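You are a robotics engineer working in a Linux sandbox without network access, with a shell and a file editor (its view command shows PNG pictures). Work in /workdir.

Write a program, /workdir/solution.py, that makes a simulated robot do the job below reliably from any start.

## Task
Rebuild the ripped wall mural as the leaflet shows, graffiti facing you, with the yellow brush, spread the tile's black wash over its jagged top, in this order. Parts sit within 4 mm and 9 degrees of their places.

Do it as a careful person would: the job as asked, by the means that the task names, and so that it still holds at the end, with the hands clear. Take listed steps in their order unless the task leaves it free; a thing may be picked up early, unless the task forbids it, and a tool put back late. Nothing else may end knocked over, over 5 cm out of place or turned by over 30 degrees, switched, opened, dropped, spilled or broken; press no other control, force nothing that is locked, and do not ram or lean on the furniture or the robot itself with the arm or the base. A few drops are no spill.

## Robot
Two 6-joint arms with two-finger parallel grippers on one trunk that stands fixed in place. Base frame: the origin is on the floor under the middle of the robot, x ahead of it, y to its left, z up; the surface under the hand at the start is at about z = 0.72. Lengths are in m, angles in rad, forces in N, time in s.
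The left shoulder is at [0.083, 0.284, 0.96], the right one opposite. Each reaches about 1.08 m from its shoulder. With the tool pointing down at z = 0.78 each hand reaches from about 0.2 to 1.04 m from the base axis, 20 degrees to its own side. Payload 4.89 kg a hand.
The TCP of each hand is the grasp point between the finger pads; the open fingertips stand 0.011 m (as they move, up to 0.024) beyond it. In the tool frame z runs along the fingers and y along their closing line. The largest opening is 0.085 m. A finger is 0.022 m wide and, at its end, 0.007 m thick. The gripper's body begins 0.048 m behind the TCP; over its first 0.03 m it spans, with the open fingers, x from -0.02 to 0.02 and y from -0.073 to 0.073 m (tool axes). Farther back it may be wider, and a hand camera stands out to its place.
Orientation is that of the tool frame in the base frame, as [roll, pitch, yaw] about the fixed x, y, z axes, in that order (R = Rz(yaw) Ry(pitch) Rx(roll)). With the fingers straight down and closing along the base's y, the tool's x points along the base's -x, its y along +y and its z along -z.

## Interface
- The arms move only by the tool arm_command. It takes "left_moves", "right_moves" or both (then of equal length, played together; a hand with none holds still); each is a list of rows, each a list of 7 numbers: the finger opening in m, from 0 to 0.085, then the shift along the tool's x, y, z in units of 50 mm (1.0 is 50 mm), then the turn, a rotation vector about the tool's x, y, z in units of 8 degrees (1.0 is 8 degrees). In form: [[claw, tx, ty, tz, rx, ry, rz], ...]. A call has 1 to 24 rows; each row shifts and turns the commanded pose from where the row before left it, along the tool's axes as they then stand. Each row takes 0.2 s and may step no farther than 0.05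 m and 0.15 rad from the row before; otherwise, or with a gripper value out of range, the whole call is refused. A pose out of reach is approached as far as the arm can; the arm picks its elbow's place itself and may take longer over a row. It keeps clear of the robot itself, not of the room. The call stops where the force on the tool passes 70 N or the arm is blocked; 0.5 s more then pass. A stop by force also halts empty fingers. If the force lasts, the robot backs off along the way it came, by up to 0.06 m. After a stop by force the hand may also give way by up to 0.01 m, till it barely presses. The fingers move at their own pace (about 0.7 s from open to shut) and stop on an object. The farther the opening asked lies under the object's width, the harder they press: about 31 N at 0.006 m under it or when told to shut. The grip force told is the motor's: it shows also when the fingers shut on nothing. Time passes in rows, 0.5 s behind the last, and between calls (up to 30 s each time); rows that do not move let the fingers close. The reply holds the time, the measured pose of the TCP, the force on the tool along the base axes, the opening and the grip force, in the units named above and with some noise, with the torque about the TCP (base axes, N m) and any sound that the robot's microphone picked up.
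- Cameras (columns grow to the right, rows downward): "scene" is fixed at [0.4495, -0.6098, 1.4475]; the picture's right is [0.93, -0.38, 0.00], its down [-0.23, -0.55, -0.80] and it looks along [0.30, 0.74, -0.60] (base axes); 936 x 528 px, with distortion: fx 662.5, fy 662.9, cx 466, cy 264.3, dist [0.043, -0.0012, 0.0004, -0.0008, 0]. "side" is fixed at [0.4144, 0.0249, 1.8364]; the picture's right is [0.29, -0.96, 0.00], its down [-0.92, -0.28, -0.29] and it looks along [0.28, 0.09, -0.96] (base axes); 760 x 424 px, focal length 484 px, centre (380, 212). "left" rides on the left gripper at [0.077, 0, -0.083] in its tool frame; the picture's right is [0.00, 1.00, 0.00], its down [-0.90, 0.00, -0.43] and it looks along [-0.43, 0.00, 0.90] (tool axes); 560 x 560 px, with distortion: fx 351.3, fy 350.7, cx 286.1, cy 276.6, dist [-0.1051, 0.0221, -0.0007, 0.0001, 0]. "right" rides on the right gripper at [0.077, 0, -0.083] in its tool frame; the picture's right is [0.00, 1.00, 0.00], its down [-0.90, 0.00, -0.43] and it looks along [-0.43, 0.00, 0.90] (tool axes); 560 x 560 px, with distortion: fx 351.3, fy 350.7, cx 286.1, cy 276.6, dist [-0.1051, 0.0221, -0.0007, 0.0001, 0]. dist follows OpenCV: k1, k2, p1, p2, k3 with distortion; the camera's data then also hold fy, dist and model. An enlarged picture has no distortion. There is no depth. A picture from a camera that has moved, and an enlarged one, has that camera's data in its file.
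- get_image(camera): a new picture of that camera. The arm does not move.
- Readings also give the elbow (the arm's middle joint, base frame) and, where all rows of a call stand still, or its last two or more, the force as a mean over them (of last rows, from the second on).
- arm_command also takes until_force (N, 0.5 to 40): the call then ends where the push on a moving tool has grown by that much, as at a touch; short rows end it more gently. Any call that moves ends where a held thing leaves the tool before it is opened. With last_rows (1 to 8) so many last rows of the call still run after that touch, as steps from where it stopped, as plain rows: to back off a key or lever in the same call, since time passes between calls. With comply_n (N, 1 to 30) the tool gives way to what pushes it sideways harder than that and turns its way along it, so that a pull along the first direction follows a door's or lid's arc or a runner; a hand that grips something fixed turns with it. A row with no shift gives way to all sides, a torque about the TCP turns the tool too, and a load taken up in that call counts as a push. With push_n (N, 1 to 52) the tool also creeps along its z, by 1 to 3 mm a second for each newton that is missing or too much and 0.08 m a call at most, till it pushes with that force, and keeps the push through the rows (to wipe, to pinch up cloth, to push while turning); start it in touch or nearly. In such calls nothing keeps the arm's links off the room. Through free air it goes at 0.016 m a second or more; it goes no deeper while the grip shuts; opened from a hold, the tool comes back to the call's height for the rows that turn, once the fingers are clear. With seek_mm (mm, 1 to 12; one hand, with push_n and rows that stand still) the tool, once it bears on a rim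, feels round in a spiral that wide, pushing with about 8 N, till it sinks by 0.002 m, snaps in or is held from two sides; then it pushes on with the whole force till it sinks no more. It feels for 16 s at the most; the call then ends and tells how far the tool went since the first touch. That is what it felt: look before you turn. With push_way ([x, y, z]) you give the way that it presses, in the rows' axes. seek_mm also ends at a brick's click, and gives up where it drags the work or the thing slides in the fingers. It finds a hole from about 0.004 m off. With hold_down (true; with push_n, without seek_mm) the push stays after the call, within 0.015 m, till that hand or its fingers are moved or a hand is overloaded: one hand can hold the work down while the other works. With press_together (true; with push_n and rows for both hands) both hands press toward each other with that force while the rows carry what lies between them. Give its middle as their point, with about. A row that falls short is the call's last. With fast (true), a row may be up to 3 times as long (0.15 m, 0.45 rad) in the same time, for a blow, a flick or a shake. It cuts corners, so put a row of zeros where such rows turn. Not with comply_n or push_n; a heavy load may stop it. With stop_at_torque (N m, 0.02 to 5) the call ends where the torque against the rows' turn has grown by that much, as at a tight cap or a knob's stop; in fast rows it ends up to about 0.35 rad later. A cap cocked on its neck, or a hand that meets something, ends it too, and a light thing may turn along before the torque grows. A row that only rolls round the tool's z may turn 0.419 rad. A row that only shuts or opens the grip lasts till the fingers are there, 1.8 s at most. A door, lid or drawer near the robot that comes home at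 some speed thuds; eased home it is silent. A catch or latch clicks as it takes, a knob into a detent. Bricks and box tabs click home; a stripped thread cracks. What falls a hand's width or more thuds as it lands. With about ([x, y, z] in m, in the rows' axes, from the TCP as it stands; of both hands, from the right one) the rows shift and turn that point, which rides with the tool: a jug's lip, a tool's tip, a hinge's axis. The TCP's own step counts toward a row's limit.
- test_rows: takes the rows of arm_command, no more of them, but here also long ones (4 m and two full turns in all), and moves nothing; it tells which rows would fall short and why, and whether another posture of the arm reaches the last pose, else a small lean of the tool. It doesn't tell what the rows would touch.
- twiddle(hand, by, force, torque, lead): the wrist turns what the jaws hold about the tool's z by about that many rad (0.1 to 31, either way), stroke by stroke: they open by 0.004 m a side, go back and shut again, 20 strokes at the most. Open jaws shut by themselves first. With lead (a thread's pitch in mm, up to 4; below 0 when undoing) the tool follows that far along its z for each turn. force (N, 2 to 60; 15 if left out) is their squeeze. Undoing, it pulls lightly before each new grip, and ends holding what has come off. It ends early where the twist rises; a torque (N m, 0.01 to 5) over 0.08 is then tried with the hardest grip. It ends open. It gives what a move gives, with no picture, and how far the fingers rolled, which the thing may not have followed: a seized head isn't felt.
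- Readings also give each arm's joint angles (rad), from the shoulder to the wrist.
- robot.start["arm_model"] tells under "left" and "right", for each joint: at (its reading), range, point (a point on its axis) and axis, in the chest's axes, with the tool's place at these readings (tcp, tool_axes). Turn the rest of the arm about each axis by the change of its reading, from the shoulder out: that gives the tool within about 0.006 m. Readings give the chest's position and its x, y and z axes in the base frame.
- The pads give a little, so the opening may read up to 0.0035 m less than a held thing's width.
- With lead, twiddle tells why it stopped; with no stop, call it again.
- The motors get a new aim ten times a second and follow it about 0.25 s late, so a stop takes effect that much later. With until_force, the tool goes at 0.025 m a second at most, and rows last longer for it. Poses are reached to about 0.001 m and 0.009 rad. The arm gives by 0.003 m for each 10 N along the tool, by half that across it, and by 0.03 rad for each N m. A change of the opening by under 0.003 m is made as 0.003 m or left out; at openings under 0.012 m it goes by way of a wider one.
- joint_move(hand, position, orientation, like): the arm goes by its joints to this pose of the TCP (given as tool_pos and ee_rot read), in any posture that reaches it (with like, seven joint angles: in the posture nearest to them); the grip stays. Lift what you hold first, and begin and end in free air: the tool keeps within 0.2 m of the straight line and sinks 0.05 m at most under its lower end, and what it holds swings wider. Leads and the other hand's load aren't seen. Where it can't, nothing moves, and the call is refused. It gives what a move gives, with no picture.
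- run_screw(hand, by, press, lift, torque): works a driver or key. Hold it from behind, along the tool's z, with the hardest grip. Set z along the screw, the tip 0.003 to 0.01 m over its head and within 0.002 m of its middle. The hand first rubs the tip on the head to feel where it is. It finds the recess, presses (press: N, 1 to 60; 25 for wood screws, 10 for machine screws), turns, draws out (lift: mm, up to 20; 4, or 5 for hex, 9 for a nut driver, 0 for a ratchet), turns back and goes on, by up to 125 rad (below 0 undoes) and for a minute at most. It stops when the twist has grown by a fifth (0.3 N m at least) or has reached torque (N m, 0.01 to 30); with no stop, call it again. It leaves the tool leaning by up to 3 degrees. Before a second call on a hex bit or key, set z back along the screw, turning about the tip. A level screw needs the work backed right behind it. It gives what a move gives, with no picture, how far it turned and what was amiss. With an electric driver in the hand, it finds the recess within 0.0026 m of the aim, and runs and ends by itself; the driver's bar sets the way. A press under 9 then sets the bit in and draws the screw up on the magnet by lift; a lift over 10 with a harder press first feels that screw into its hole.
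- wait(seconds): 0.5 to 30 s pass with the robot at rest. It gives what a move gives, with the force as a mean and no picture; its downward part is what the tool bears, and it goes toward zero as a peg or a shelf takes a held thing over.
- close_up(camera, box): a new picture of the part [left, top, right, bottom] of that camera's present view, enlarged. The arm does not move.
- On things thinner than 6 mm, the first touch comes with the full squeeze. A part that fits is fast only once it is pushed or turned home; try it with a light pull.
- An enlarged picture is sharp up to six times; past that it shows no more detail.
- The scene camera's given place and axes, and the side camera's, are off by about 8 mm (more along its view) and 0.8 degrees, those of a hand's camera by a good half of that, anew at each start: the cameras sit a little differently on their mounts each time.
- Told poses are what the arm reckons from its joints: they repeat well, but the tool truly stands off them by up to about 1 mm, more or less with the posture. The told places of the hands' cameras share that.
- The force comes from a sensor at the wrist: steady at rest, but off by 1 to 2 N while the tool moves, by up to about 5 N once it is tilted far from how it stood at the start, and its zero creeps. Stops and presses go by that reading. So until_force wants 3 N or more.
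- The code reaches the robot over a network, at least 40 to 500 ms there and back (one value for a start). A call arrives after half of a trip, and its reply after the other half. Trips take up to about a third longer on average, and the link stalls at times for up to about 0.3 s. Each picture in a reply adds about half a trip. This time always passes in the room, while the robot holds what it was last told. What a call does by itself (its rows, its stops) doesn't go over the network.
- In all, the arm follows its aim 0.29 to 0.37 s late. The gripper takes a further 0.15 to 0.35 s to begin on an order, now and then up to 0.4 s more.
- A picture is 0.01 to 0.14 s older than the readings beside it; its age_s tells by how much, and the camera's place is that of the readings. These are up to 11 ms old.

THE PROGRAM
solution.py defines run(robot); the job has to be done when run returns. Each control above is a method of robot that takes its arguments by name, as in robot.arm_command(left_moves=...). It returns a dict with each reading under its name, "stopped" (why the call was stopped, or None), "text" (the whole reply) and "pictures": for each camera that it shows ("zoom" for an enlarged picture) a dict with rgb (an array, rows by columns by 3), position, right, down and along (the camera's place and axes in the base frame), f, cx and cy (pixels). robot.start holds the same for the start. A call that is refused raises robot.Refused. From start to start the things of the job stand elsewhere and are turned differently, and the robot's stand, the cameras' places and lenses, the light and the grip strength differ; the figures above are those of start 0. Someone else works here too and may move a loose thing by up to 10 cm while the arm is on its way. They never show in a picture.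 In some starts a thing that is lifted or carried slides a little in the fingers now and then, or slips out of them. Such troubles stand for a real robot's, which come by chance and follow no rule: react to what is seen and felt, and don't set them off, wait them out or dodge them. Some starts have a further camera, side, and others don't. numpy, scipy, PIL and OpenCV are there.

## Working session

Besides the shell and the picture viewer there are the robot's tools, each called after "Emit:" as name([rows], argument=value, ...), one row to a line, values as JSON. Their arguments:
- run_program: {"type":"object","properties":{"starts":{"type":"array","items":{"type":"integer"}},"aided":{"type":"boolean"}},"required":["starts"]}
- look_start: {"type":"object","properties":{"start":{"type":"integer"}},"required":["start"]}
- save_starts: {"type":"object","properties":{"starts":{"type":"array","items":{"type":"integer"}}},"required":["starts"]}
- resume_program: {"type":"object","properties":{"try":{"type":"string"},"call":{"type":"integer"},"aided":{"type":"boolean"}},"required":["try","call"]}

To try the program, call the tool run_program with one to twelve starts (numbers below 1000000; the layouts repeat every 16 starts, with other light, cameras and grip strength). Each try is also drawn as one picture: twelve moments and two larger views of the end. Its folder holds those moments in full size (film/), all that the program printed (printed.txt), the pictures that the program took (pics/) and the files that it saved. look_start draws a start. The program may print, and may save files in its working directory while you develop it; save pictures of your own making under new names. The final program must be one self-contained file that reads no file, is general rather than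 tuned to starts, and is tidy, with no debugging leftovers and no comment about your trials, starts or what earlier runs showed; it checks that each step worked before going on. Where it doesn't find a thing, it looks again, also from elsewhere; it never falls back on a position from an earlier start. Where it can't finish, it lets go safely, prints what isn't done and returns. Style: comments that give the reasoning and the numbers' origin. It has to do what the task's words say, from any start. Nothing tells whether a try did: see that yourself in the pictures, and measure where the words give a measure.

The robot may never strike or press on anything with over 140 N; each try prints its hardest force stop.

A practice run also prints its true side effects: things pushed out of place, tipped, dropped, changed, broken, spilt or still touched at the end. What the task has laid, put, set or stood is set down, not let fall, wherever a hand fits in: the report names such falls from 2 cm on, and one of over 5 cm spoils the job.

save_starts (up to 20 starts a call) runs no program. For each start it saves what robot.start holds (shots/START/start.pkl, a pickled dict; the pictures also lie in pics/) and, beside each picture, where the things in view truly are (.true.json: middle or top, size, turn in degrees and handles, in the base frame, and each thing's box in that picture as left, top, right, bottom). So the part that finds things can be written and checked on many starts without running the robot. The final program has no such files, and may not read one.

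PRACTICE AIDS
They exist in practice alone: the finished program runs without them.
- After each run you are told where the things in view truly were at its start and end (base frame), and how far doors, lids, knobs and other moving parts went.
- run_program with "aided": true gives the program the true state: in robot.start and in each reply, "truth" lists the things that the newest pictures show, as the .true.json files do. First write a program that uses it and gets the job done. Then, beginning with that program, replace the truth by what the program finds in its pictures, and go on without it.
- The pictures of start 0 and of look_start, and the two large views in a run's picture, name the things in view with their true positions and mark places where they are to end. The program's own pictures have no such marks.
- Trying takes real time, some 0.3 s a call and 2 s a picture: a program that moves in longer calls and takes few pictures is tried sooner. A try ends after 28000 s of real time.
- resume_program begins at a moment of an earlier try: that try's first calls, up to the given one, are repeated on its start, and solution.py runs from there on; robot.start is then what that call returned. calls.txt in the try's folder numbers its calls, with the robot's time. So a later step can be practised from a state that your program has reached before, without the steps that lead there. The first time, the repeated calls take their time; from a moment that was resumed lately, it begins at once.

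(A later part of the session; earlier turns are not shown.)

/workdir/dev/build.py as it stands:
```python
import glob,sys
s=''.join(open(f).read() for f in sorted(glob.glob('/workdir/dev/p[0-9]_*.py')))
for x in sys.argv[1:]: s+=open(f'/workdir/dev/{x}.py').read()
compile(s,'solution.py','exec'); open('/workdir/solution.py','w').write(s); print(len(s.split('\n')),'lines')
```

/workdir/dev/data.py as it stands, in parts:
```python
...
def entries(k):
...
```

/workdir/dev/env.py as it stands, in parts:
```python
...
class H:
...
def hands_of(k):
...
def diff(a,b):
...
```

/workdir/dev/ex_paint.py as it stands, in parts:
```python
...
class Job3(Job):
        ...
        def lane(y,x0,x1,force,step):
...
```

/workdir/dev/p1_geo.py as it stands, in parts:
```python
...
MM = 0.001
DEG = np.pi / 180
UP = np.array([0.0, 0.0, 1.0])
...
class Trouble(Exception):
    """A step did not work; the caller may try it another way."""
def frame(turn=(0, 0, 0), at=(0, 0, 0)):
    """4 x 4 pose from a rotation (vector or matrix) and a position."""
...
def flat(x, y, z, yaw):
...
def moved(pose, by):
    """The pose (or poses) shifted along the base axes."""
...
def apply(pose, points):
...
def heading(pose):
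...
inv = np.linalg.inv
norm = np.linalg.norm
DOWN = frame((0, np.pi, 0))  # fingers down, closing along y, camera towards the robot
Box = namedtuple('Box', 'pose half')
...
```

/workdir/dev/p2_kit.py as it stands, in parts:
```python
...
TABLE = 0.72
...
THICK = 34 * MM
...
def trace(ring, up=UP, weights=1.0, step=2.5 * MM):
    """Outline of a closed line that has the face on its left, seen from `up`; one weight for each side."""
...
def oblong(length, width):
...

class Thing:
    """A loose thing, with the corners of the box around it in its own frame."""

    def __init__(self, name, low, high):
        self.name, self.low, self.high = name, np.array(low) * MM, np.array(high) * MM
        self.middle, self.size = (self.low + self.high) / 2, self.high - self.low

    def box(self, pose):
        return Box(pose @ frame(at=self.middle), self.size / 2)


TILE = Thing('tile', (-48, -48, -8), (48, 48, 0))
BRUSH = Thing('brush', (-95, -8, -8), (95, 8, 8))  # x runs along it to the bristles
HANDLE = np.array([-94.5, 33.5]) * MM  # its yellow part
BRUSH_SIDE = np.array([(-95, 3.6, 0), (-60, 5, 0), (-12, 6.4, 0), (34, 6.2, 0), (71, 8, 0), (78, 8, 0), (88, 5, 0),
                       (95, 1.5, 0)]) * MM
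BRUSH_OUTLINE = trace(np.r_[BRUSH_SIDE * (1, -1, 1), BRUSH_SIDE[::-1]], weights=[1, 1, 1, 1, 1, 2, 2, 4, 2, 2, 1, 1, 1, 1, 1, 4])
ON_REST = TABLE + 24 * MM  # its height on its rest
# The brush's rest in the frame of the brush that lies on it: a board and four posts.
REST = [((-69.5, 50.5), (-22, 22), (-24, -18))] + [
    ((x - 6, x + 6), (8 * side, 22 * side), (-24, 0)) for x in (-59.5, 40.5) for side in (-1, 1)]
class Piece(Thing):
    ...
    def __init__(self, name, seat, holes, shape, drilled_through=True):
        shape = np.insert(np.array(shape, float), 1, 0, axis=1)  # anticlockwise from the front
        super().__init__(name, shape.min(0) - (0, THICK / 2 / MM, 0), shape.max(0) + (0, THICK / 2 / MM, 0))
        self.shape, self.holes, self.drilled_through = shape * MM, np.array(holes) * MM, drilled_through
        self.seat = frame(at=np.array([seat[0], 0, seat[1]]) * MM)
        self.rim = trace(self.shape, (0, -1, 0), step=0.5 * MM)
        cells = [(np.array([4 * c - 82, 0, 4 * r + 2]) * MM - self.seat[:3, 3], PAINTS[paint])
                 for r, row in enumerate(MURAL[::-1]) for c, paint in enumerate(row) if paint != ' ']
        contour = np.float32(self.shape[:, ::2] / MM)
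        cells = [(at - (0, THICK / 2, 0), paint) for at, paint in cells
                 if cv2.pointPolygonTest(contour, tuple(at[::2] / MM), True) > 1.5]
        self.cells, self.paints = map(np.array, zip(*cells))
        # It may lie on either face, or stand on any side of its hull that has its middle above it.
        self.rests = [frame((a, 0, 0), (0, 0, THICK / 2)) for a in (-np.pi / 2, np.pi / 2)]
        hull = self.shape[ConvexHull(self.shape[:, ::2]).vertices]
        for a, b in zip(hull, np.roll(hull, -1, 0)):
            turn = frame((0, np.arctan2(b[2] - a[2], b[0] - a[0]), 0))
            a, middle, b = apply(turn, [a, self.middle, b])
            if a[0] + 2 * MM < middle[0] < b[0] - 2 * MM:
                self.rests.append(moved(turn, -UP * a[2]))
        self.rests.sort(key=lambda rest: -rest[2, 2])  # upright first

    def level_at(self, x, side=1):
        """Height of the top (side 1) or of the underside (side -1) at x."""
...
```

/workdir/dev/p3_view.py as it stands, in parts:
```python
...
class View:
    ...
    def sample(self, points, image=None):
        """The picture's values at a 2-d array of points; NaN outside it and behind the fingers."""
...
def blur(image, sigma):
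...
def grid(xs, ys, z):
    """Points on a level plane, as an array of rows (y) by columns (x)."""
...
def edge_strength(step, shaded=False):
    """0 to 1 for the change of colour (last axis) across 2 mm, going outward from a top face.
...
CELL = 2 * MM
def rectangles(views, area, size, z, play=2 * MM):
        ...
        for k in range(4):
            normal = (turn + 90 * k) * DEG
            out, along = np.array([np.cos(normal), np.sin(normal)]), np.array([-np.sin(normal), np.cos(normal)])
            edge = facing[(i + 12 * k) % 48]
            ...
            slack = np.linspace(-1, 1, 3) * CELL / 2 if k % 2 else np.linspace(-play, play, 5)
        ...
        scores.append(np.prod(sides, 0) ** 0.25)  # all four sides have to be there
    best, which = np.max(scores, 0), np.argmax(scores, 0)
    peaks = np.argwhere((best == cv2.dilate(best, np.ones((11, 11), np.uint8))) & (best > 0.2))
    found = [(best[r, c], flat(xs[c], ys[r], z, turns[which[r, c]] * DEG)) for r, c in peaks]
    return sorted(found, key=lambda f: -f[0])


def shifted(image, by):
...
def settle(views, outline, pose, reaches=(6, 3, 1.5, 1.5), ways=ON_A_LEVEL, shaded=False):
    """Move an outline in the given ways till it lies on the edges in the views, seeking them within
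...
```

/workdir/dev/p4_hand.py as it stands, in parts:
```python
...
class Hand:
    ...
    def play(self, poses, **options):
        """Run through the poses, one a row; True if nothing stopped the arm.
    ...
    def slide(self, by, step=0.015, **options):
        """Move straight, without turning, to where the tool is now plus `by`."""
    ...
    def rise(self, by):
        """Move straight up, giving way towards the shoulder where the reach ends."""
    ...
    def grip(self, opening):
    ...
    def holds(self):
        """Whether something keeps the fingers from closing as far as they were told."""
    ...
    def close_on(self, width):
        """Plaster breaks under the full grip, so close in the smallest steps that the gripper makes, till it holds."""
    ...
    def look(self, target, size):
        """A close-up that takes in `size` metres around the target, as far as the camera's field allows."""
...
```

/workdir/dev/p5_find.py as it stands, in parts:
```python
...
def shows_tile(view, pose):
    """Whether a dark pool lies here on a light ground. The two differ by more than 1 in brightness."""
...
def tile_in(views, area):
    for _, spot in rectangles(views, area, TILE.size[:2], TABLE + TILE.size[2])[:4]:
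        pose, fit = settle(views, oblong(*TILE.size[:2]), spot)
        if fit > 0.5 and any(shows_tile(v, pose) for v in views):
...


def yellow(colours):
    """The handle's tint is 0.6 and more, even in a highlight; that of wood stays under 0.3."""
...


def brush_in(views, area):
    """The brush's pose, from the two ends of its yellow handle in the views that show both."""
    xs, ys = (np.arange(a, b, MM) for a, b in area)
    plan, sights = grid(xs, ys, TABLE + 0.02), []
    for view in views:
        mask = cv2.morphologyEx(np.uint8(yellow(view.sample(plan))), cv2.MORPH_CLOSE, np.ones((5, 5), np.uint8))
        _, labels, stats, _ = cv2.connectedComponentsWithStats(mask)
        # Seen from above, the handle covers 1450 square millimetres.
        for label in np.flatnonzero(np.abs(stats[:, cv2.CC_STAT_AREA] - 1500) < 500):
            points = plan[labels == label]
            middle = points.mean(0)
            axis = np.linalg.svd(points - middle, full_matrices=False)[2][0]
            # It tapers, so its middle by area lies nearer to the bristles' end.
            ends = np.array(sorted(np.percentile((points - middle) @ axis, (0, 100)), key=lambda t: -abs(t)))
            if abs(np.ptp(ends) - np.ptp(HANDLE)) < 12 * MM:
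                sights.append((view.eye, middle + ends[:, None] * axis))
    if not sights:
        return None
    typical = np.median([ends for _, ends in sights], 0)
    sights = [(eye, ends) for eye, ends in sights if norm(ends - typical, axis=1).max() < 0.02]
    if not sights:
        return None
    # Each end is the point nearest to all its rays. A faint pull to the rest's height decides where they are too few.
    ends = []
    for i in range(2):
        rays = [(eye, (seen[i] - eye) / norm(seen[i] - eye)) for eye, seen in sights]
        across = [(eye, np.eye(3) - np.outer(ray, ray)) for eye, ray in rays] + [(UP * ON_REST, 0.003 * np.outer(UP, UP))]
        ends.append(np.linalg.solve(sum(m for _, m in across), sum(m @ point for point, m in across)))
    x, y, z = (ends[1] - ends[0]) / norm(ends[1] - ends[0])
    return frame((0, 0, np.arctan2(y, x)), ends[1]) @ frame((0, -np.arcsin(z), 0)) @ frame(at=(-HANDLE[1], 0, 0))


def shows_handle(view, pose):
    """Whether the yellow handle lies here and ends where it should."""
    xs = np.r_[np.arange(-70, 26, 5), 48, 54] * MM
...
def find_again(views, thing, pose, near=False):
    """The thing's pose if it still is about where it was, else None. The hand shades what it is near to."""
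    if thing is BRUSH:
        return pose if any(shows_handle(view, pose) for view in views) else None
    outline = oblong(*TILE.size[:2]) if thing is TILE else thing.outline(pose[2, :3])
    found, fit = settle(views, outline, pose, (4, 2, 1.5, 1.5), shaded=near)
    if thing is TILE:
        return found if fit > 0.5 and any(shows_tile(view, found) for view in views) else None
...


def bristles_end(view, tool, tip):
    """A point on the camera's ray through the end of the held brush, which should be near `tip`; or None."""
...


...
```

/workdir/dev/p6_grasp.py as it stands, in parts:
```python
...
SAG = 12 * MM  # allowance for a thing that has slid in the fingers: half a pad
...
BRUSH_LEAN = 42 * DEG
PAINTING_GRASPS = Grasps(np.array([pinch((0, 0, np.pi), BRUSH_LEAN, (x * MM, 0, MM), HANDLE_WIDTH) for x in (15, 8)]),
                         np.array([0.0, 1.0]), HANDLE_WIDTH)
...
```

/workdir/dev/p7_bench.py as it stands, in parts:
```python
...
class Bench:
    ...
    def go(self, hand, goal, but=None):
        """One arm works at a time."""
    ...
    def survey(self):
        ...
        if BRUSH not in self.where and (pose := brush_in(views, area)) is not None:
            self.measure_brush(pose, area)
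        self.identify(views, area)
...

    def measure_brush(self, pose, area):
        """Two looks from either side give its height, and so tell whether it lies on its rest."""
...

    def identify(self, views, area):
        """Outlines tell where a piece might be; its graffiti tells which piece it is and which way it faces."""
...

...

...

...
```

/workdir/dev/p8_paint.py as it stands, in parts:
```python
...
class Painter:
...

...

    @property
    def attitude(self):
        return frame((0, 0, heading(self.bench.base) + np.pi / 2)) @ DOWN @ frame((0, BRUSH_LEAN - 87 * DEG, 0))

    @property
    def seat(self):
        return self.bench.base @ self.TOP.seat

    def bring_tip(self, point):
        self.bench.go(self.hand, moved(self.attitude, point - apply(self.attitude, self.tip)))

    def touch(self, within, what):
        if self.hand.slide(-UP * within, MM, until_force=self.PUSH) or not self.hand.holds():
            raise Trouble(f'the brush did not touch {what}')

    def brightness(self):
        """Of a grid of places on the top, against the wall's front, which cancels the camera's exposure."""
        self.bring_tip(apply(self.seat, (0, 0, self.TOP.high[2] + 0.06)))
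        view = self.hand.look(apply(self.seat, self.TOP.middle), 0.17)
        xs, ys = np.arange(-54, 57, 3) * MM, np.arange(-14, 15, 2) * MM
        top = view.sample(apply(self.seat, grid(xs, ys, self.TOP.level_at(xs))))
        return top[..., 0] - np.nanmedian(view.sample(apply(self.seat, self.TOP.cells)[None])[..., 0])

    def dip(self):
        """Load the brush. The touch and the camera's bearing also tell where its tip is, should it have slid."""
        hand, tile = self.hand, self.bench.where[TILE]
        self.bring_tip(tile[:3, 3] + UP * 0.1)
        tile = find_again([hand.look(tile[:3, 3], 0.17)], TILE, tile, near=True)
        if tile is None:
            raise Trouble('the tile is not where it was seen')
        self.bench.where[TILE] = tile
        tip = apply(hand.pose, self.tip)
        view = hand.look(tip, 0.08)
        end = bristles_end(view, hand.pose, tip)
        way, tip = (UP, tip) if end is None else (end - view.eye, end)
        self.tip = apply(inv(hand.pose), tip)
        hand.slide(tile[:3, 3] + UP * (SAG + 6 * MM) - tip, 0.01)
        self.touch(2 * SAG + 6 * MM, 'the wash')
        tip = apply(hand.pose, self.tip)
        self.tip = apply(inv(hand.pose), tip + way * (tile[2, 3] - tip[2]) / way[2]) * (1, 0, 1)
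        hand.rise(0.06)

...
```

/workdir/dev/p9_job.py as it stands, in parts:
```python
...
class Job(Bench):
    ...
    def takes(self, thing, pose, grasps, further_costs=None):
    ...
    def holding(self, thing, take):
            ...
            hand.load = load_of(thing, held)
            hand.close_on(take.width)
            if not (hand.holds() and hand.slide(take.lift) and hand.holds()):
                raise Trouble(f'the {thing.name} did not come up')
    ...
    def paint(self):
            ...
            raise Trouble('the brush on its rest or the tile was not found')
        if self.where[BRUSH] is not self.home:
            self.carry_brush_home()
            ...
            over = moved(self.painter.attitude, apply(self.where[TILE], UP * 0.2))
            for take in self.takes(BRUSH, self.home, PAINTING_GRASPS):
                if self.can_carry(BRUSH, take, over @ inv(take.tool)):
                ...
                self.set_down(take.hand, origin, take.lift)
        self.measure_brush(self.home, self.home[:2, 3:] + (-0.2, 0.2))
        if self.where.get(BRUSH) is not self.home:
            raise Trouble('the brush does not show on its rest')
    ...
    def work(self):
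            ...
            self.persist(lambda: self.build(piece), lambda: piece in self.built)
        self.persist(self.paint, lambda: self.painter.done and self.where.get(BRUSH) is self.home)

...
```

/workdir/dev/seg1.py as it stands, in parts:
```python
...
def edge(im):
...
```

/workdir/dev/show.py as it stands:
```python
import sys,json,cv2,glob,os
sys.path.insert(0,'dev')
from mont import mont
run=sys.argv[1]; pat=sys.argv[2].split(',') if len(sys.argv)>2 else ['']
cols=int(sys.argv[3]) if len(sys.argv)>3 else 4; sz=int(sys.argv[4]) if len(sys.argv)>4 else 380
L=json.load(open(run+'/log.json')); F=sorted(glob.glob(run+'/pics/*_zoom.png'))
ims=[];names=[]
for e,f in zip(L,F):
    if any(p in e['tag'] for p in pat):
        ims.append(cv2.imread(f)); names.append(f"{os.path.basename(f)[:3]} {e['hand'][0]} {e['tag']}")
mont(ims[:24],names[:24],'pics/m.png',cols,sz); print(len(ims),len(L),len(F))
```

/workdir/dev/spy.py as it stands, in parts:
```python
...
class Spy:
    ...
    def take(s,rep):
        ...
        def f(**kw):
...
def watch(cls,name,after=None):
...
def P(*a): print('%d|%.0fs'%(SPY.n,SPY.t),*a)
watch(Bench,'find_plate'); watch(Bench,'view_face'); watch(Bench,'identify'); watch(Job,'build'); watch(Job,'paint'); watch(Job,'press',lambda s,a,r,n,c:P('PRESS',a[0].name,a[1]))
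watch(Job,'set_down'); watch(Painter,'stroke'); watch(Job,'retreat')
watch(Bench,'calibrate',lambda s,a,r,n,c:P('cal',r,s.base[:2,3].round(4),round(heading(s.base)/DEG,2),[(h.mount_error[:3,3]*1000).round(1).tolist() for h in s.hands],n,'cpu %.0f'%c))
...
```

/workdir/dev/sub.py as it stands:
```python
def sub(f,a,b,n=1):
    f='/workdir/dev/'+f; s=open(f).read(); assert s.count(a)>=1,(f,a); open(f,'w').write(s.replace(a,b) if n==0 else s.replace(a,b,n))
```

```bash
cd /workdir/dev && python3 - <<'E'
from sub import sub
s=open('p5_find.py').read(); i=s.index("def yellow("); j=s.index("def bristles_end(")
s=s[:i]+'''def brush_in(views, area):
    """Once dipped, the brush is blotched dark all over. So it is sought by its shape, as a long strip that
    differs from what lies on both its sides; yellow only speaks for it."""
    xs, ys = (np.arange(a, b, CELL) for a, b in area)
    turns, found = np.arange(0, 180, 5) * DEG, []
    for z in (ON_REST, TABLE + BRUSH.high[2]):
        plans = np.array([view.sample(grid(xs, ys, z), blur(view.image, 1.5)) for view in views])
        plan = np.nansum(plans, 0) / np.maximum(np.isfinite(plans).sum(0), 1, dtype=np.float32)
        scores = []
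        for along in np.c_[np.cos(turns), np.sin(turns)] * MM / CELL:
            strip = np.minimum(*(edge_strength(shifted(plan, (y * along[1], -y * along[0])) - plan, shaded=True)
                                 for y in (-11, 11)))
            scores.append(sum(shifted(strip, x * along) for x in range(-90, 91, 10)) / 19)
        for _, spot in peaks(scores, xs, ys, z, turns)[:3]:
            found += [settle(views, BRUSH_OUTLINE, spot @ flat(x, 0, 0, turn), shaded=True)
                      for turn in (0, np.pi) for x in (-8 * MM, 0, 8 * MM)]

    def yellowness(pose):  # the handle's tint is over 0.6, that of wood under 0.3
        handle = apply(pose, np.outer(np.arange(-90, 30, 5) * MM, (1, 0, 0)))[None]
        return max(np.mean(view.sample(handle)[..., 2] > 0.5) for view in views)

    return max((f for f in found if f[1] > 0.5), key=lambda f: f[1] + 0.2 * yellowness(f[0]), default=(None,))[0]


def find_again(views, thing, pose, near=False):
    """The thing's pose if it still is about where it was, else None. The hand shades what it is near to."""
    found, fit = settle(views, thing.outline(pose[2, :3]), pose, (4, 2, 1.5, 1.5), shaded=near or thing is BRUSH)
    if thing is TILE:
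        return found if fit > 0.5 and any(shows_tile(view, found) for view in views) else None
    # A thing's own rim fits by about 0.8; a rim that merely crosses other edges by 0.5 at most.
    return found if fit > 0.6 else None


'''+s[j:]
open('p5_find.py','w').write(s)
sub('p5_find.py',"settle(views, oblong(*TILE.size[:2]), spot)","settle(views, TILE.outline(), spot)")
sub('p3_view.py',"""    best, which = np.max(scores, 0), np.argmax(scores, 0)
    peaks = np.argwhere((best == cv2.dilate(best, np.ones((11, 11), np.uint8))) & (best > 0.2))
    found = [(best[r, c], flat(xs[c], ys[r], z, turns[which[r, c]] * DEG)) for r, c in peaks]
    return sorted(found, key=lambda f: -f[0])
""",'''    return peaks(scores, xs, ys, z, turns * DEG)


def peaks(scores, xs, ys, z, turns):
    """The best places in a stack of maps, one for each turn, as (score, pose)."""
    best, which = np.max(scores, 0), np.argmax(scores, 0)
    places = np.argwhere((best == cv2.dilate(best, np.ones((11, 11), np.uint8))) & (best > 0.2))
    return sorted(((best[r, c], flat(xs[c], ys[r], z, turns[which[r, c]])) for r, c in places), key=lambda f: -f[0])
''')
s=open('p2_kit.py').read(); i=s.index("class Thing:"); j=s.index("ON_REST = ")
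s=s[:i]+'''class Thing:
    """A loose thing, with the corners of the box around it in its own frame and its rim as seen from above."""

    def __init__(self, name, low, high, rim):
        self.name, self.low, self.high, self.rim = name, np.array(low) * MM, np.array(high) * MM, rim
        self.middle, self.size = (self.low + self.high) / 2, self.high - self.low

    def box(self, pose):
        return Box(pose @ frame(at=self.middle), self.size / 2)

    def outline(self, up=UP):
        return self.rim


TILE = Thing('tile', (-48, -48, -8), (48, 48, 0), oblong(96 * MM, 96 * MM))
# The brush's x runs along it to the bristles. Its ends count most, as they alone place it lengthwise.
BRUSH_SIDE = np.c_[(-95, -60, -12, 34, 71, 78, 88, 95), (3.6, 5, 6.4, 6.2, 8, 8, 5, 1.5), np.zeros(8)] * MM
BRUSH = Thing('brush', (-95, -8, -8), (95, 8, 8), trace(np.r_[BRUSH_SIDE * (1, -1, 1), BRUSH_SIDE[::-1]],
                                                        weights=[1, 1, 1, 1, 1, 2, 2, 4, 2, 2, 1, 1, 1, 1, 1, 4]))
'''+s[j:]
open('p2_kit.py','w').write(s)
sub('p2_kit.py',"""        super().__init__(name, shape.min(0) - (0, THICK / 2 / MM, 0), shape.max(0) + (0, THICK / 2 / MM, 0))
""","""        half = np.array([0, THICK / 2 / MM, 0])
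        super().__init__(name, shape.min(0) - half, shape.max(0) + half, trace(shape * MM, (0, -1, 0), step=0.5 * MM))
""")
sub('p2_kit.py',"        self.rim = trace(self.shape, (0, -1, 0), step=0.5 * MM)\n","")

s=open('p7_bench.py').read(); i=s.index("    def measure_brush("); j=s.index("    def identify(")
s=s[:i]+'''    def measure_brush(self, pose):
        """Two looks from either side agree only at its true height, which tells whether it lies on its rest."""
        target, side = pose[:3, 3], np.cross(UP, pose[:3, 0])
        pair = [self.view(target + y * side + UP * 0.3 + np.outer((0, 0.05, 0.1), (-1, 0, 0)), target, 0.24)
                for y in (-0.08, 0.08)]
        pose, fit = max((settle([view for view in pair if view], BRUSH.outline(),
                                flat(*pose[:2, 3], z, heading(pose)) @ frame(at=(x, y, 0)), shaded=True)
                         for z in ON_REST - np.array([0, 8, 16]) * MM
                         for x, y in np.array([(0, 0), (8, 0), (-8, 0), (0, 4), (0, -4)]) * MM), key=lambda f: f[1])
        if fit > 0.6:
            self.where[BRUSH] = pose
            # Whoever moves the brush may move its rest along.
            if pose[2, 3] > ON_REST - 4 * MM and (self.home is None or norm(pose[:3, 3] - self.home[:3, 3]) < 0.11):
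                self.home = pose

    def brush_at_home(self):
        return BRUSH in self.where and self.home is not None and norm((self.where[BRUSH] - self.home)[:3, 3]) < 7 * MM

'''+s[j:]
open('p7_bench.py','w').write(s)
sub('p7_bench.py',"self.measure_brush(pose, area)","self.measure_brush(pose)")
sub('p9_job.py',"if self.where[BRUSH] is not self.home:","if not self.brush_at_home():")
sub('p9_job.py',"self.measure_brush(self.home, self.home[:2, 3:] + (-0.2, 0.2))\n        if self.where.get(BRUSH) is not self.home:","self.measure_brush(self.home)\n        if not self.brush_at_home():")
sub('p9_job.py',"self.painter.done and self.where.get(BRUSH) is self.home","self.painter.done and self.brush_at_home()")
sub('p9_job.py',"self.takes(BRUSH, self.home, PAINTING_GRASPS)","self.takes(BRUSH, self.where[BRUSH], PAINTING_GRASPS)")
sub('p9_job.py',"            hand.close_on(take.width)\n","""            if thing is BRUSH:
                hand.grip(take.width - 7 * MM)  # the full grip, or the strokes would turn it in the fingers
            else:
                hand.close_on(take.width)
""")

s=open('p8_paint.py').read(); i=s.index("    @property\n    def attitude")
s=s[:i]+'''    @property
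    def attitude(self):
        """The pads close along the wall. So they bear the strokes' drag flat on, and the brush could turn
        between them only across the wall, where nothing pulls as long as it stands plumb."""
        return frame((0, 0, heading(self.bench.base) + np.pi / 2)) @ DOWN @ frame((0, BRUSH_LEAN - np.pi / 2, 0))

    @property
    def seat(self):
        return self.bench.base @ self.TOP.seat

    def bring_tip(self, point):
        self.bench.go(self.hand, moved(self.attitude, point - apply(self.attitude, self.tip)))

    def touch(self, within):
        touched = not self.hand.slide(-UP * within, MM, until_force=self.PUSH)
        if not self.hand.holds():
            raise Trouble('the brush slipped out')
        return touched

    def brightness(self):
        """Of a grid of places on the top, against the wall's front, which cancels the camera's exposure."""
        self.bring_tip(apply(self.seat, (0, -0.035, self.TOP.high[2] + 0.07)))
        view = self.hand.look(apply(self.seat, self.TOP.middle), 0.17)
        xs, ys = np.arange(-54, 57, 3) * MM, np.arange(-14, 15, 2) * MM
        top = view.sample(apply(self.seat, grid(xs, ys, self.TOP.level_at(xs))))
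        return top[..., 0] - np.nanmedian(view.sample(apply(self.seat, self.TOP.cells)[None])[..., 0])

    def dip(self):
        """Load the brush. The touch and the camera's bearing also tell where its tip is, should it have slid."""
        hand, tile = self.hand, self.bench.where[TILE]
        self.bring_tip(tile[:3, 3] + (-0.03, 0, 0.1))
        tile = find_again([hand.look(tile[:3, 3], 0.17)], TILE, tile, near=True)
        if tile is None:
            raise Trouble('the tile is not where it was seen')
        self.bench.where[TILE] = tile
        tip = apply(hand.pose, self.tip)
        view = hand.look(tip, 0.08)
        end = bristles_end(view, hand.pose, tip)
        way, tip = (UP, tip) if end is None else (end - view.eye, end)
        self.tip = apply(inv(hand.pose), tip)
        hand.slide(tile[:3, 3] + UP * SAG - tip, 0.01)
        if not self.touch(2 * SAG):
            raise Trouble('the brush did not touch the wash')
        tip = apply(hand.pose, self.tip)
        self.tip = apply(inv(hand.pose), tip + way * (tile[2, 3] - tip[2]) / way[2]) * (1, 0, 1)
        hand.rise(0.06)

    def stroke(self, y, xs):
        """Draw the brush along a lane. False if its tip sinks under the top, and so has run off its edge."""
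        hand = self.hand
        path = apply(self.seat, np.c_[xs, y + 0 * xs, self.TOP.level_at(xs)])
        self.bring_tip(path[0] + UP * 0.03)
        hand.slide(-UP * 0.018, 5 * MM, until_force=6)
        push = max(1.0, self.PUSH + hand.force[2])  # the push goes by the reading, which is not zero in free air
        on_top = self.touch(0.018)
        for first in range(0, len(path) - 1, 11):
            if on_top:
                part = path[first:first + 12]
                hand.aim = frame(hand.aim[:3, :3], hand.pose[:3, 3])
                hand.play([moved(hand.aim, point - part[0]) for point in part[1:]],
                          push_n=float(push), push_way=(-hand.aim[2, :3]).tolist())
                on_top = not hand.reply['stopped'] and apply(hand.pose, self.tip)[2] > part[-1, 2] - 6 * MM
        hand.rise(0.035)
        if not hand.holds():
            raise Trouble('the brush slipped out')
        return on_top

    def wash(self, hand, held):
        """Dip and brush, to and fro by turns, till the top shows dark all over."""
        self.hand, self.tip = hand, apply(held, (BRUSH.high[0], 0, 0))
        if self.dry is None:
            self.dry = self.brightness()
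        for _ in range(6):
            if self.done:
                return
            self.dip()
            if all(self.stroke(y, self.STROKE[::(-1) ** self.passes]) for y in self.LANES):
                self.passes += 1
                # The wash halves the plaster's brightness, which is 0.7 as a logarithm.
                covered = np.mean(self.dry - self.brightness() > 0.3)
                self.done = self.passes >= 2 and covered > (0.97 if self.passes < 4 else 0.85)
        if not self.done:
            raise Trouble('the wash does not cover the top')
'''
open('p8_paint.py','w').write(s)
sub('spy.py',"watch(Painter,'stroke')","watch(Painter,'stroke',lambda s,a,r,n,c:r or P('STROKE FAILED',a[0]))")
E
cd .. && cat > dev/t_brush2.py <<'E'
from env import *
def mk(e):
    h=H(e['hand']); h.mount_error=np.array(e['mount']); return view(e,{e['hand']:h})
def test(V,B,base):
    t0=time.time(); area = base[0, 3] + np.array([-0.3, 0.34]), base[1, 3] + np.array([-0.55, 0.58]); p=brush_in(V,area)
    return None if p is None else diff(p,B),None if p is None else round(settle(V,BRUSH.outline(),p,(1.5,),shaded=True)[1],2),round(time.time()-t0,1)
for k in range(16):
    E=entries(k); hs,base=hands_of(k); V=[view(e,hs) for e in E if e['tag']=='survey']
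    T={t['name']:t for v in V for t in v.e['truth']}; t=T['yellow brush']; print(k,*test(V,flat(*t['centre'],t['yaw']*DEG),base))
E=entries('018_start0'); B=flat(0.645,0.015,0.744,-125*DEG)
for a in range(311,500,22):
    V=[mk(e) for e in E if a<=e['n']<=a+22]; print(a,*test(V,B,np.array(V[0].e['base'])))
E
python3 dev/t_brush2.py
```

```text
Traceback (most recent call last):
  File "/workdir/dev/t_brush2.py", line 9, in <module>
    T={t['name']:t for v in V for t in v.e['truth']}; t=T['yellow brush']; print(k,*test(V,flat(*t['centre'],t['yaw']*DEG),base))
                                                                                    ~~~~^^^^^^^^^^^^^^^^^^^^^^^^^^^^^^^^^^^^^^^^
  File "/workdir/dev/t_brush2.py", line 5, in test
    t0=time.time(); area = base[0, 3] + np.array([-0.3, 0.34]), base[1, 3] + np.array([-0.55, 0.58]); p=brush_in(V,area)
                                                                                                        ~~~~~~~~^^^^^^^^
  File "/workdir/dev/p5_find.py", line 53, in brush_in
    strip = np.minimum(*(edge_strength(shifted(plan, (y * along[1], -y * along[0])) - plan, shaded=True)
  File "/workdir/dev/p5_find.py", line 53, in <genexpr>
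    strip = np.minimum(*(edge_strength(shifted(plan, (y * along[1], -y * along[0])) - plan, shaded=True)
                                       ~~~~~~~^^^^^^^^^^^^^^^^^^^^^^^^^^^^^^^^^^^^^
  File "/workdir/dev/p3_view.py", line 116, in shifted
    return cv2.warpAffine(image, np.array([[1, 0, -by[0]], [0, 1, -by[1]]]), image.shape[::-1])
           ~~~~~~~~~~~~~~^^^^^^^^^^^^^^^^^^^^^^^^^^^^^^^^^^^^^^^^^^^^^^^^^^^^^^^^^^^^^^^^^^^^^^
cv2.error: OpenCV(4.12.0) :-1: error: (-5:Bad argument) in function 'warpAffine'
> Overload resolution failed:
>  - Can't parse 'dsize'. Expected sequence length 2, got 3
>  - Can't parse 'dsize'. Expected sequence length 2, got 3
```

```bash
cd /workdir && sed -i 's/image.shape\[::-1\])$/image.shape[1::-1])/' dev/p3_view.py && python3 dev/t_brush2.py
```

```text
Traceback (most recent call last):
  File "/workdir/dev/t_brush2.py", line 9, in <module>
    T={t['name']:t for v in V for t in v.e['truth']}; t=T['yellow brush']; print(k,*test(V,flat(*t['centre'],t['yaw']*DEG),base))
                                                                                    ~~~~^^^^^^^^^^^^^^^^^^^^^^^^^^^^^^^^^^^^^^^^
  File "/workdir/dev/t_brush2.py", line 5, in test
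    t0=time.time(); area = base[0, 3] + np.array([-0.3, 0.34]), base[1, 3] + np.array([-0.55, 0.58]); p=brush_in(V,area)
                                                                                                        ~~~~~~~~^^^^^^^^
  File "/workdir/dev/p5_find.py", line 57, in brush_in
    found += [settle(views, BRUSH_OUTLINE, spot @ flat(x, 0, 0, turn), shaded=True)
                            ^^^^^^^^^^^^^
NameError: name 'BRUSH_OUTLINE' is not defined
```

```bash
cd /workdir && sed -i 's/BRUSH_OUTLINE/BRUSH.outline()/' dev/p5_find.py && python3 dev/t_brush2.py
```

```text
0 [ 0.4 -0.   0.   0.   0.  -0.3] 0.75 1.3
1 [2.5 7.3 0.  0.  0.  1. ] 0.51 1.1
2 [-0.4  0.8  0.   0.   0.  -0.3] 0.85 1.2
3 [ 0.2  0.4  0.   0.   0.  -0.3] 0.82 1.2
4 [ 0.2 -0.3  0.   0.   0.  -0. ] 0.83 1.2
5 [ 1.1 -0.9  0.   0.   0.   0.2] 0.88 1.1
6 [ 0.5 -1.6  0.   0.   0.  -0.1] 0.84 1.1
7 [-0.5 -0.3  0.   0.   0.  -0.3] 0.81 1.1
8 [ 0.3 -0.4  0.   0.   0.  -0.1] 0.8 1.2
9 [-0.1  0.5  0.   0.   0.   0.5] 0.83 1.1
10 [ 0.6 -0.3  0.   0.   0.  -0.3] 0.81 1.2
11 [ 0.6 -1.1  0.   0.   0.   0.2] 0.78 1.3
12 [-0.7  0.4  0.   0.   0.   0.1] 0.81 1.3
13 [ 0.1  0.6  0.   0.   0.  -0.2] 0.81 1.2
14 [1.4 1.2 0.  0.  0.  0.3] 0.85 1.2
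15 [-0.9  1.2  0.   0.   0.   0.4] 0.84 1.1
311 [  4.2   0.4 -16.    0.    0.    0.3] 0.77 1.2
333 [0.1 0.1 0.  0.  0.  0.4] 0.65 1.1
355 [0.7 0.5 0.  0.  0.  0.2] 0.71 1.3
377 [0.6 0.6 0.  0.  0.  0.1] 0.73 1.3
399 [0.3 0.5 0.  0.  0.  0.2] 0.69 1.3
421 [0.7 0.6 0.  0.  0.  0.2] 0.71 1.2
443 [0.4 0.8 0.  0.  0.  0.1] 0.75 1.3
465 [0.4 0.2 0.  0.  0.  0.4] 0.7 1.2
487 [0.8 0.4 0.  0.  0.  0.3] 0.69 1.3
```

```bash
cd /workdir/dev && python3 - <<'E'
from sub import sub
sub('p5_find.py',"""            found += [settle(views, BRUSH.outline(), spot @ flat(x, 0, 0, turn), shaded=True)
                      for turn in (0, np.pi) for x in (-8 * MM, 0, 8 * MM)]
""","""            found += [settle_brush(views, spot @ frame((0, 0, turn))) for turn in (0, np.pi)]
""")
sub('p5_find.py',"def brush_in(",'''def settle_brush(views, pose):
    """Its highlight, its shadow and its rest all draw edges alongside it, so the fit starts from several places."""
    starts = np.array([(0, 0, 0), (8, 0, 0), (-8, 0, 0), (0, 4, 0), (0, -4, 0), (0, 8, 0), (0, -8, 0)]) * MM
    return max((settle(views, BRUSH.outline(), pose @ frame(at=at), shaded=True) for at in starts), key=lambda f: f[1])


def brush_in(''')
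s=open('p7_bench.py').read(); i=s.index("        pose, fit = max((settle([view for"); j=s.index("        if fit > 0.6:\n            self.where[BRUSH]")
s=s[:i]+'''        pose, fit = max((settle_brush([view for view in pair if view], flat(*pose[:2, 3], z, heading(pose)))
                         for z in ON_REST - np.array([0, 8, 16]) * MM), key=lambda f: f[1])
'''+s[j:]
open('p7_bench.py','w').write(s)
E
cd .. && python3 dev/t_brush2.py | head -4; python3 dev/build.py spy
```

```text
0 [ 0.4 -0.   0.   0.   0.  -0.3] 0.75 1.4
1 [1.  0.5 0.  0.  0.  0.2] 0.77 1.3
2 [-0.4  0.8  0.   0.   0.  -0.3] 0.85 1.4
3 [ 0.2  0.4  0.   0.   0.  -0.3] 0.82 1.4
1698 lines
```

Emit:
run_program(starts=[1,2], aided=true)

```text
start 1: the program ran to its end; ended at 653 s after 290 calls; force stops 0; side effects: none; picture: runs/019_start1/film.png
truly, at the start (base frame, m): blue wall piece middle [0.805, -0.185, 0.743], turned -2.0 degrees; green wall piece middle [0.742, 0.169, 0.744], turned -125.0 degrees; red wall piece middle [0.731, -0.051, 0.741], turned -111.0 degrees; purple wall piece middle [0.659, 0.211, 0.741], turned -175.0 degrees; yellow wall piece middle [0.871, 0.213, 0.741], turned 47.0 degrees; small wall piece middle [0.828, -0.246, 0.736], turned -52.0 degrees; jagged wall top middle [0.825, 0.362, 0.748], turned 85.0 degrees; yellow brush middle [0.628, 0.052, 0.744], turned -72.0 degrees; wash tile middle [0.65, -0.25, 0.724], turned -87.0 degrees; mould plate middle [0.71, -0.392, 0.75], turned -90.0 degrees; brush rest middle [0.625, 0.061, 0.732], turned -72.0 degrees; mould plate middle [0.71, -0.436, 0.75], turned -90.0 degrees
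truly, at the end (base frame, m): blue wall piece middle [0.819, 0.06, 0.763], turned -90.0 degrees; green wall piece middle [0.82, -0.021, 0.764], turned -90.0 degrees; red wall piece middle [0.82, 0.083, 0.799], turned -90.0 degrees; purple wall piece middle [0.819, -0.043, 0.799], turned -90.0 degrees; yellow wall piece middle [0.82, 0.02, 0.799], turned -90.0 degrees; small wall piece middle [0.82, -0.041, 0.836], turned -90.0 degrees; jagged wall top middle [0.82, 0.041, 0.848], turned 90.0 degrees; yellow brush middle [0.626, 0.055, 0.744], turned -72.0 degrees; mould plate middle [0.71, -0.48, 0.75], turned -90.0 degrees; mould plate middle [0.71, -0.524, 0.75], turned -90.0 degrees; mould plate middle [0.71, -0.436, 0.75], turned -90.0 degrees; mould plate middle [0.71, -0.568, 0.75], turned -90.0 degrees
38|93s cal True [0.8198 0.0195] -90.04 [[1.2, 0.6, 1.8], [1.4, -2.4, -7.6]] 26 cpu 1
67|149s survey 29 cpu 11 181 blue[0.0 0.1 0.0|-0.4] green[0.2 0.8 0.0|-0.2] red[0.2 0.1 0.0|0.0] purple[-0.1 0.4 0.0|0.2] yellow[-0.5 -0.3 0.0|-0.2] small[1.1 -0.2 0.0|0.1] jagged[1.2 0.9 0.0|0.2] tile[-0.1 0.3 4.0|-179.7] brush[1.9 0.4 0.0|0.2]
87|198s blue piece left c1.6 lean40 cpu0 hover [1.7 0.3 0.0|-0.4] n5 mount n9 | h 1 [-0.1 0.9 0.0|-0.0]
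107|244s green piece right c1.8 lean30 cpu0 hover [-0.6 0.7 0.0|0.1] n6 mount n8 | h 1 [-0.5 -0.2 0.0|-0.0]
126|283s red piece left c0.9 lean-0 cpu0 hover [-0.7 0.2 0.0|-0.3] n6 mount n7 | h 0 [0.1 0.9 0.0|-0.0]
144|322s purple piece left c0.0 lean-0 cpu0 hover [-0.3 -0.2 0.0|0.4] n5 mount n7 | h 0 [0.5 0.8 0.0|-0.0]
162|362s yellow piece left c0.0 lean-0 cpu1 hover [-0.4 -0.2 0.0|-0.5] n5 mount n7 | h 1 [-0.0 0.8 0.0|-0.0]
181|400s small piece right c0.6 lean-0 cpu0 hover [1.0 0.1 0.0|-0.0] n6 mount n7 | h 0 [0.5 -0.2 0.0|-0.0]
200|438s jagged top left c0.0 lean-0 cpu0 hover [0.1 0.2 0.0|0.0] n6 mount n7 | h 0 [0.9 0.9 0.0|-0.0]
210|458s cover None
216|470s dip tip [59.8  0.  63.9]
245|544s cover 0.944
251|556s dip tip [59.9  0.  63.4]
280|629s cover 0.986
289|649s brush [2.3 0.4 0.0|0.4]
The mural is rebuilt and its top is washed.
290|653s end

start 2: the program ran to its end; ended at 652 s after 292 calls; force stops 0; side effects: none; picture: runs/019_start2/film.png
truly, at the start (base frame, m): blue wall piece middle [0.925, -0.197, 0.743], turned -94.0 degrees; green wall piece middle [0.785, 0.237, 0.744], turned -111.0 degrees; red wall piece middle [0.623, 0.145, 0.741], turned -174.0 degrees; purple wall piece middle [0.876, 0.182, 0.741], turned -147.0 degrees; yellow wall piece middle [0.89, 0.352, 0.741], turned 37.0 degrees; small wall piece middle [0.922, 0.076, 0.736], turned -65.0 degrees; jagged wall top middle [0.66, 0.279, 0.748], turned -128.0 degrees; yellow brush middle [0.661, -0.052, 0.744], turned -53.0 degrees; wash tile middle [0.65, -0.25, 0.724], turned -87.0 degrees; brush rest middle [0.655, -0.045, 0.732], turned -53.0 degrees
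truly, at the end (base frame, m): blue wall piece middle [0.82, 0.06, 0.763], turned -90.0 degrees; green wall piece middle [0.82, -0.021, 0.764], turned -90.0 degrees; red wall piece middle [0.819, 0.083, 0.799], turned -90.0 degrees; purple wall piece middle [0.819, -0.043, 0.799], turned -90.0 degrees; yellow wall piece middle [0.819, 0.02, 0.799], turned -90.0 degrees; small wall piece middle [0.819, -0.041, 0.836], turned -90.0 degrees; jagged wall top middle [0.819, 0.041, 0.848], turned 90.0 degrees; yellow brush middle [0.66, -0.05, 0.744], turned -53.0 degrees; mould plate middle [0.71, -0.48, 0.75], turned -90.0 degrees; mould plate middle [0.71, -0.524, 0.75], turned -90.0 degrees; mould plate middle [0.71, -0.436, 0.75], turned -90.0 degrees; mould plate middle [0.71, -0.568, 0.75], turned -90.0 degrees
38|93s cal True [0.8192 0.0209] -90.01 [[-4.7, -0.7, 2.4], [-7.4, 4.0, 0.5]] 26 cpu 1
71|154s survey 33 cpu 11 184 blue[-1.2 -1.3 0.0|0.8] green[-0.7 -0.7 0.0|0.5] red[-0.4 -0.8 0.0|-0.4] purple[0.7 -0.6 0.0|0.0] yellow[-0.4 0.1 0.0|-0.5] small[-0.5 -0.8 0.0|-0.7] jagged[1.9 1.3 0.0|-0.4] tile[-1.2 -0.1 4.0|90.4] brush[0.7 -0.1 0.0|-0.4]
90|200s blue piece right c2.6 lean10 cpu0 hover [-1.3 0.0 0.0|0.4] n6 mount n7 | h 1 [-1.5 -0.8 0.0|-0.0]
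109|242s green piece right c1.6 lean40 cpu0 hover [-1.4 -0.5 0.0|0.4] n5 mount n8 | h 1 [-0.9 -0.8 0.0|-0.0]
128|284s red piece left c0.0 lean-0 cpu0 hover [-0.9 -1.3 0.0|0.0] n6 mount n7 | h 0 [-0.3 0.2 0.0|-0.0]
146|322s purple piece left c0.0 lean-0 cpu0 hover [-1.1 -1.4 0.0|0.5] n5 mount n7 | h 0 [-0.9 0.2 0.0|-0.0]
164|361s yellow piece left c0.0 lean-0 cpu1 hover [-0.2 0.4 0.0|-0.5] n5 mount n7 | h 1 [-0.4 0.2 0.0|-0.0]
183|397s small piece left c2.5 lean10 cpu0 hover [0.2 0.4 0.0|0.5] n6 mount n7 | h 0 [0.1 0.2 0.0|-0.0]
201|432s jagged top left c0.0 lean-0 cpu0 hover [0.8 1.1 0.0|-0.5] n5 mount n7 | h 1 [-0.5 0.2 0.0|-0.0]
211|454s cover None
217|465s dip tip [59.6 -0.  64.3]
246|540s cover 0.95
252|551s dip tip [59.9 -0.  64.1]
281|624s cover 0.984
290|644s brush [0.1 -0.1 0.0|-0.5]
The mural is rebuilt and its top is washed.
292|652s end
```

```bash
cd /workdir && python3 dev/show.py runs/019_start1 paint,height 6 320
```

```text
18 60 60
```

View /workdir/pics/m.png

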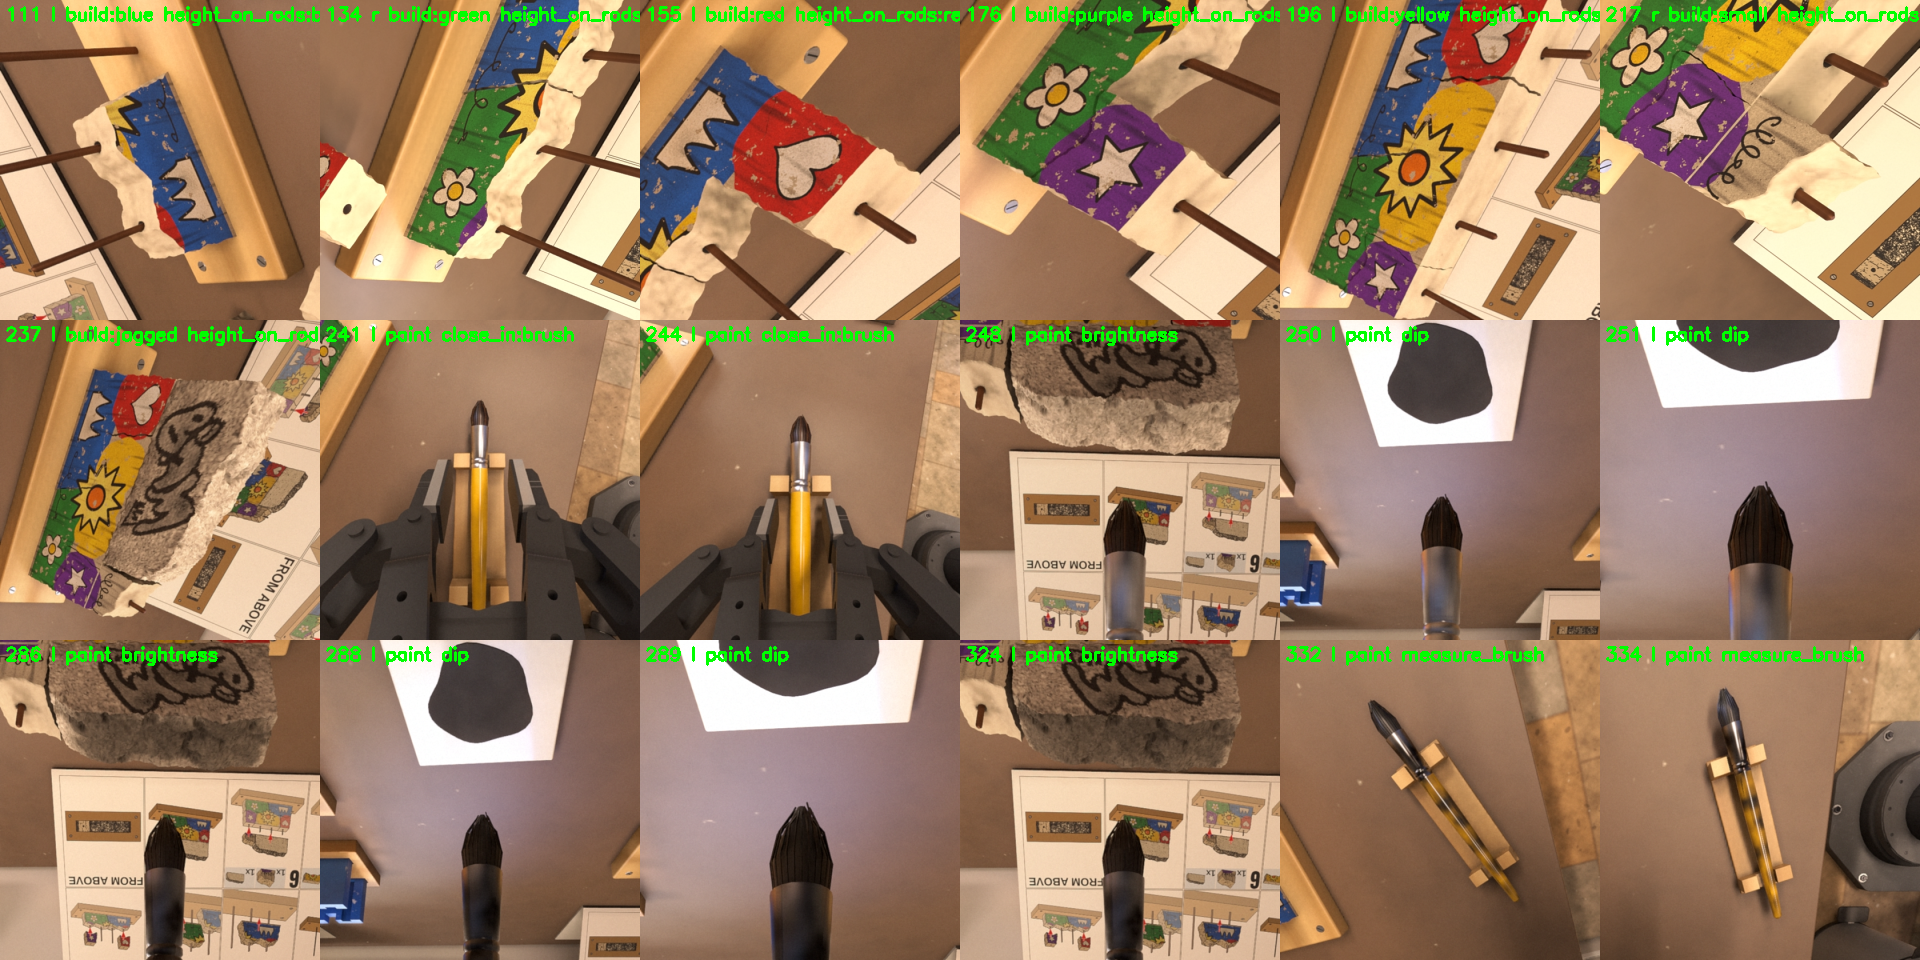

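```bash
cd /workdir && ls && wc -l dev/p*.py solution.py && ls runs 2>/dev/null | tail -5
```

```text
dev
pics
runs
shots
solution.py
start0
t1.py
t2.py
t3.py
   122 dev/p1_geo.py
   165 dev/p2_kit.py
   215 dev/p3_view.py
   236 dev/p4_hand.py
   160 dev/p5_find.py
   122 dev/p6_grasp.py
   196 dev/p7_bench.py
   102 dev/p8_paint.py
   319 dev/p9_job.py
    16 dev/paintmap.py
  1697 solution.py
  3350 total
016_start0
017_start0
018_start0
019_start1
019_start2
```

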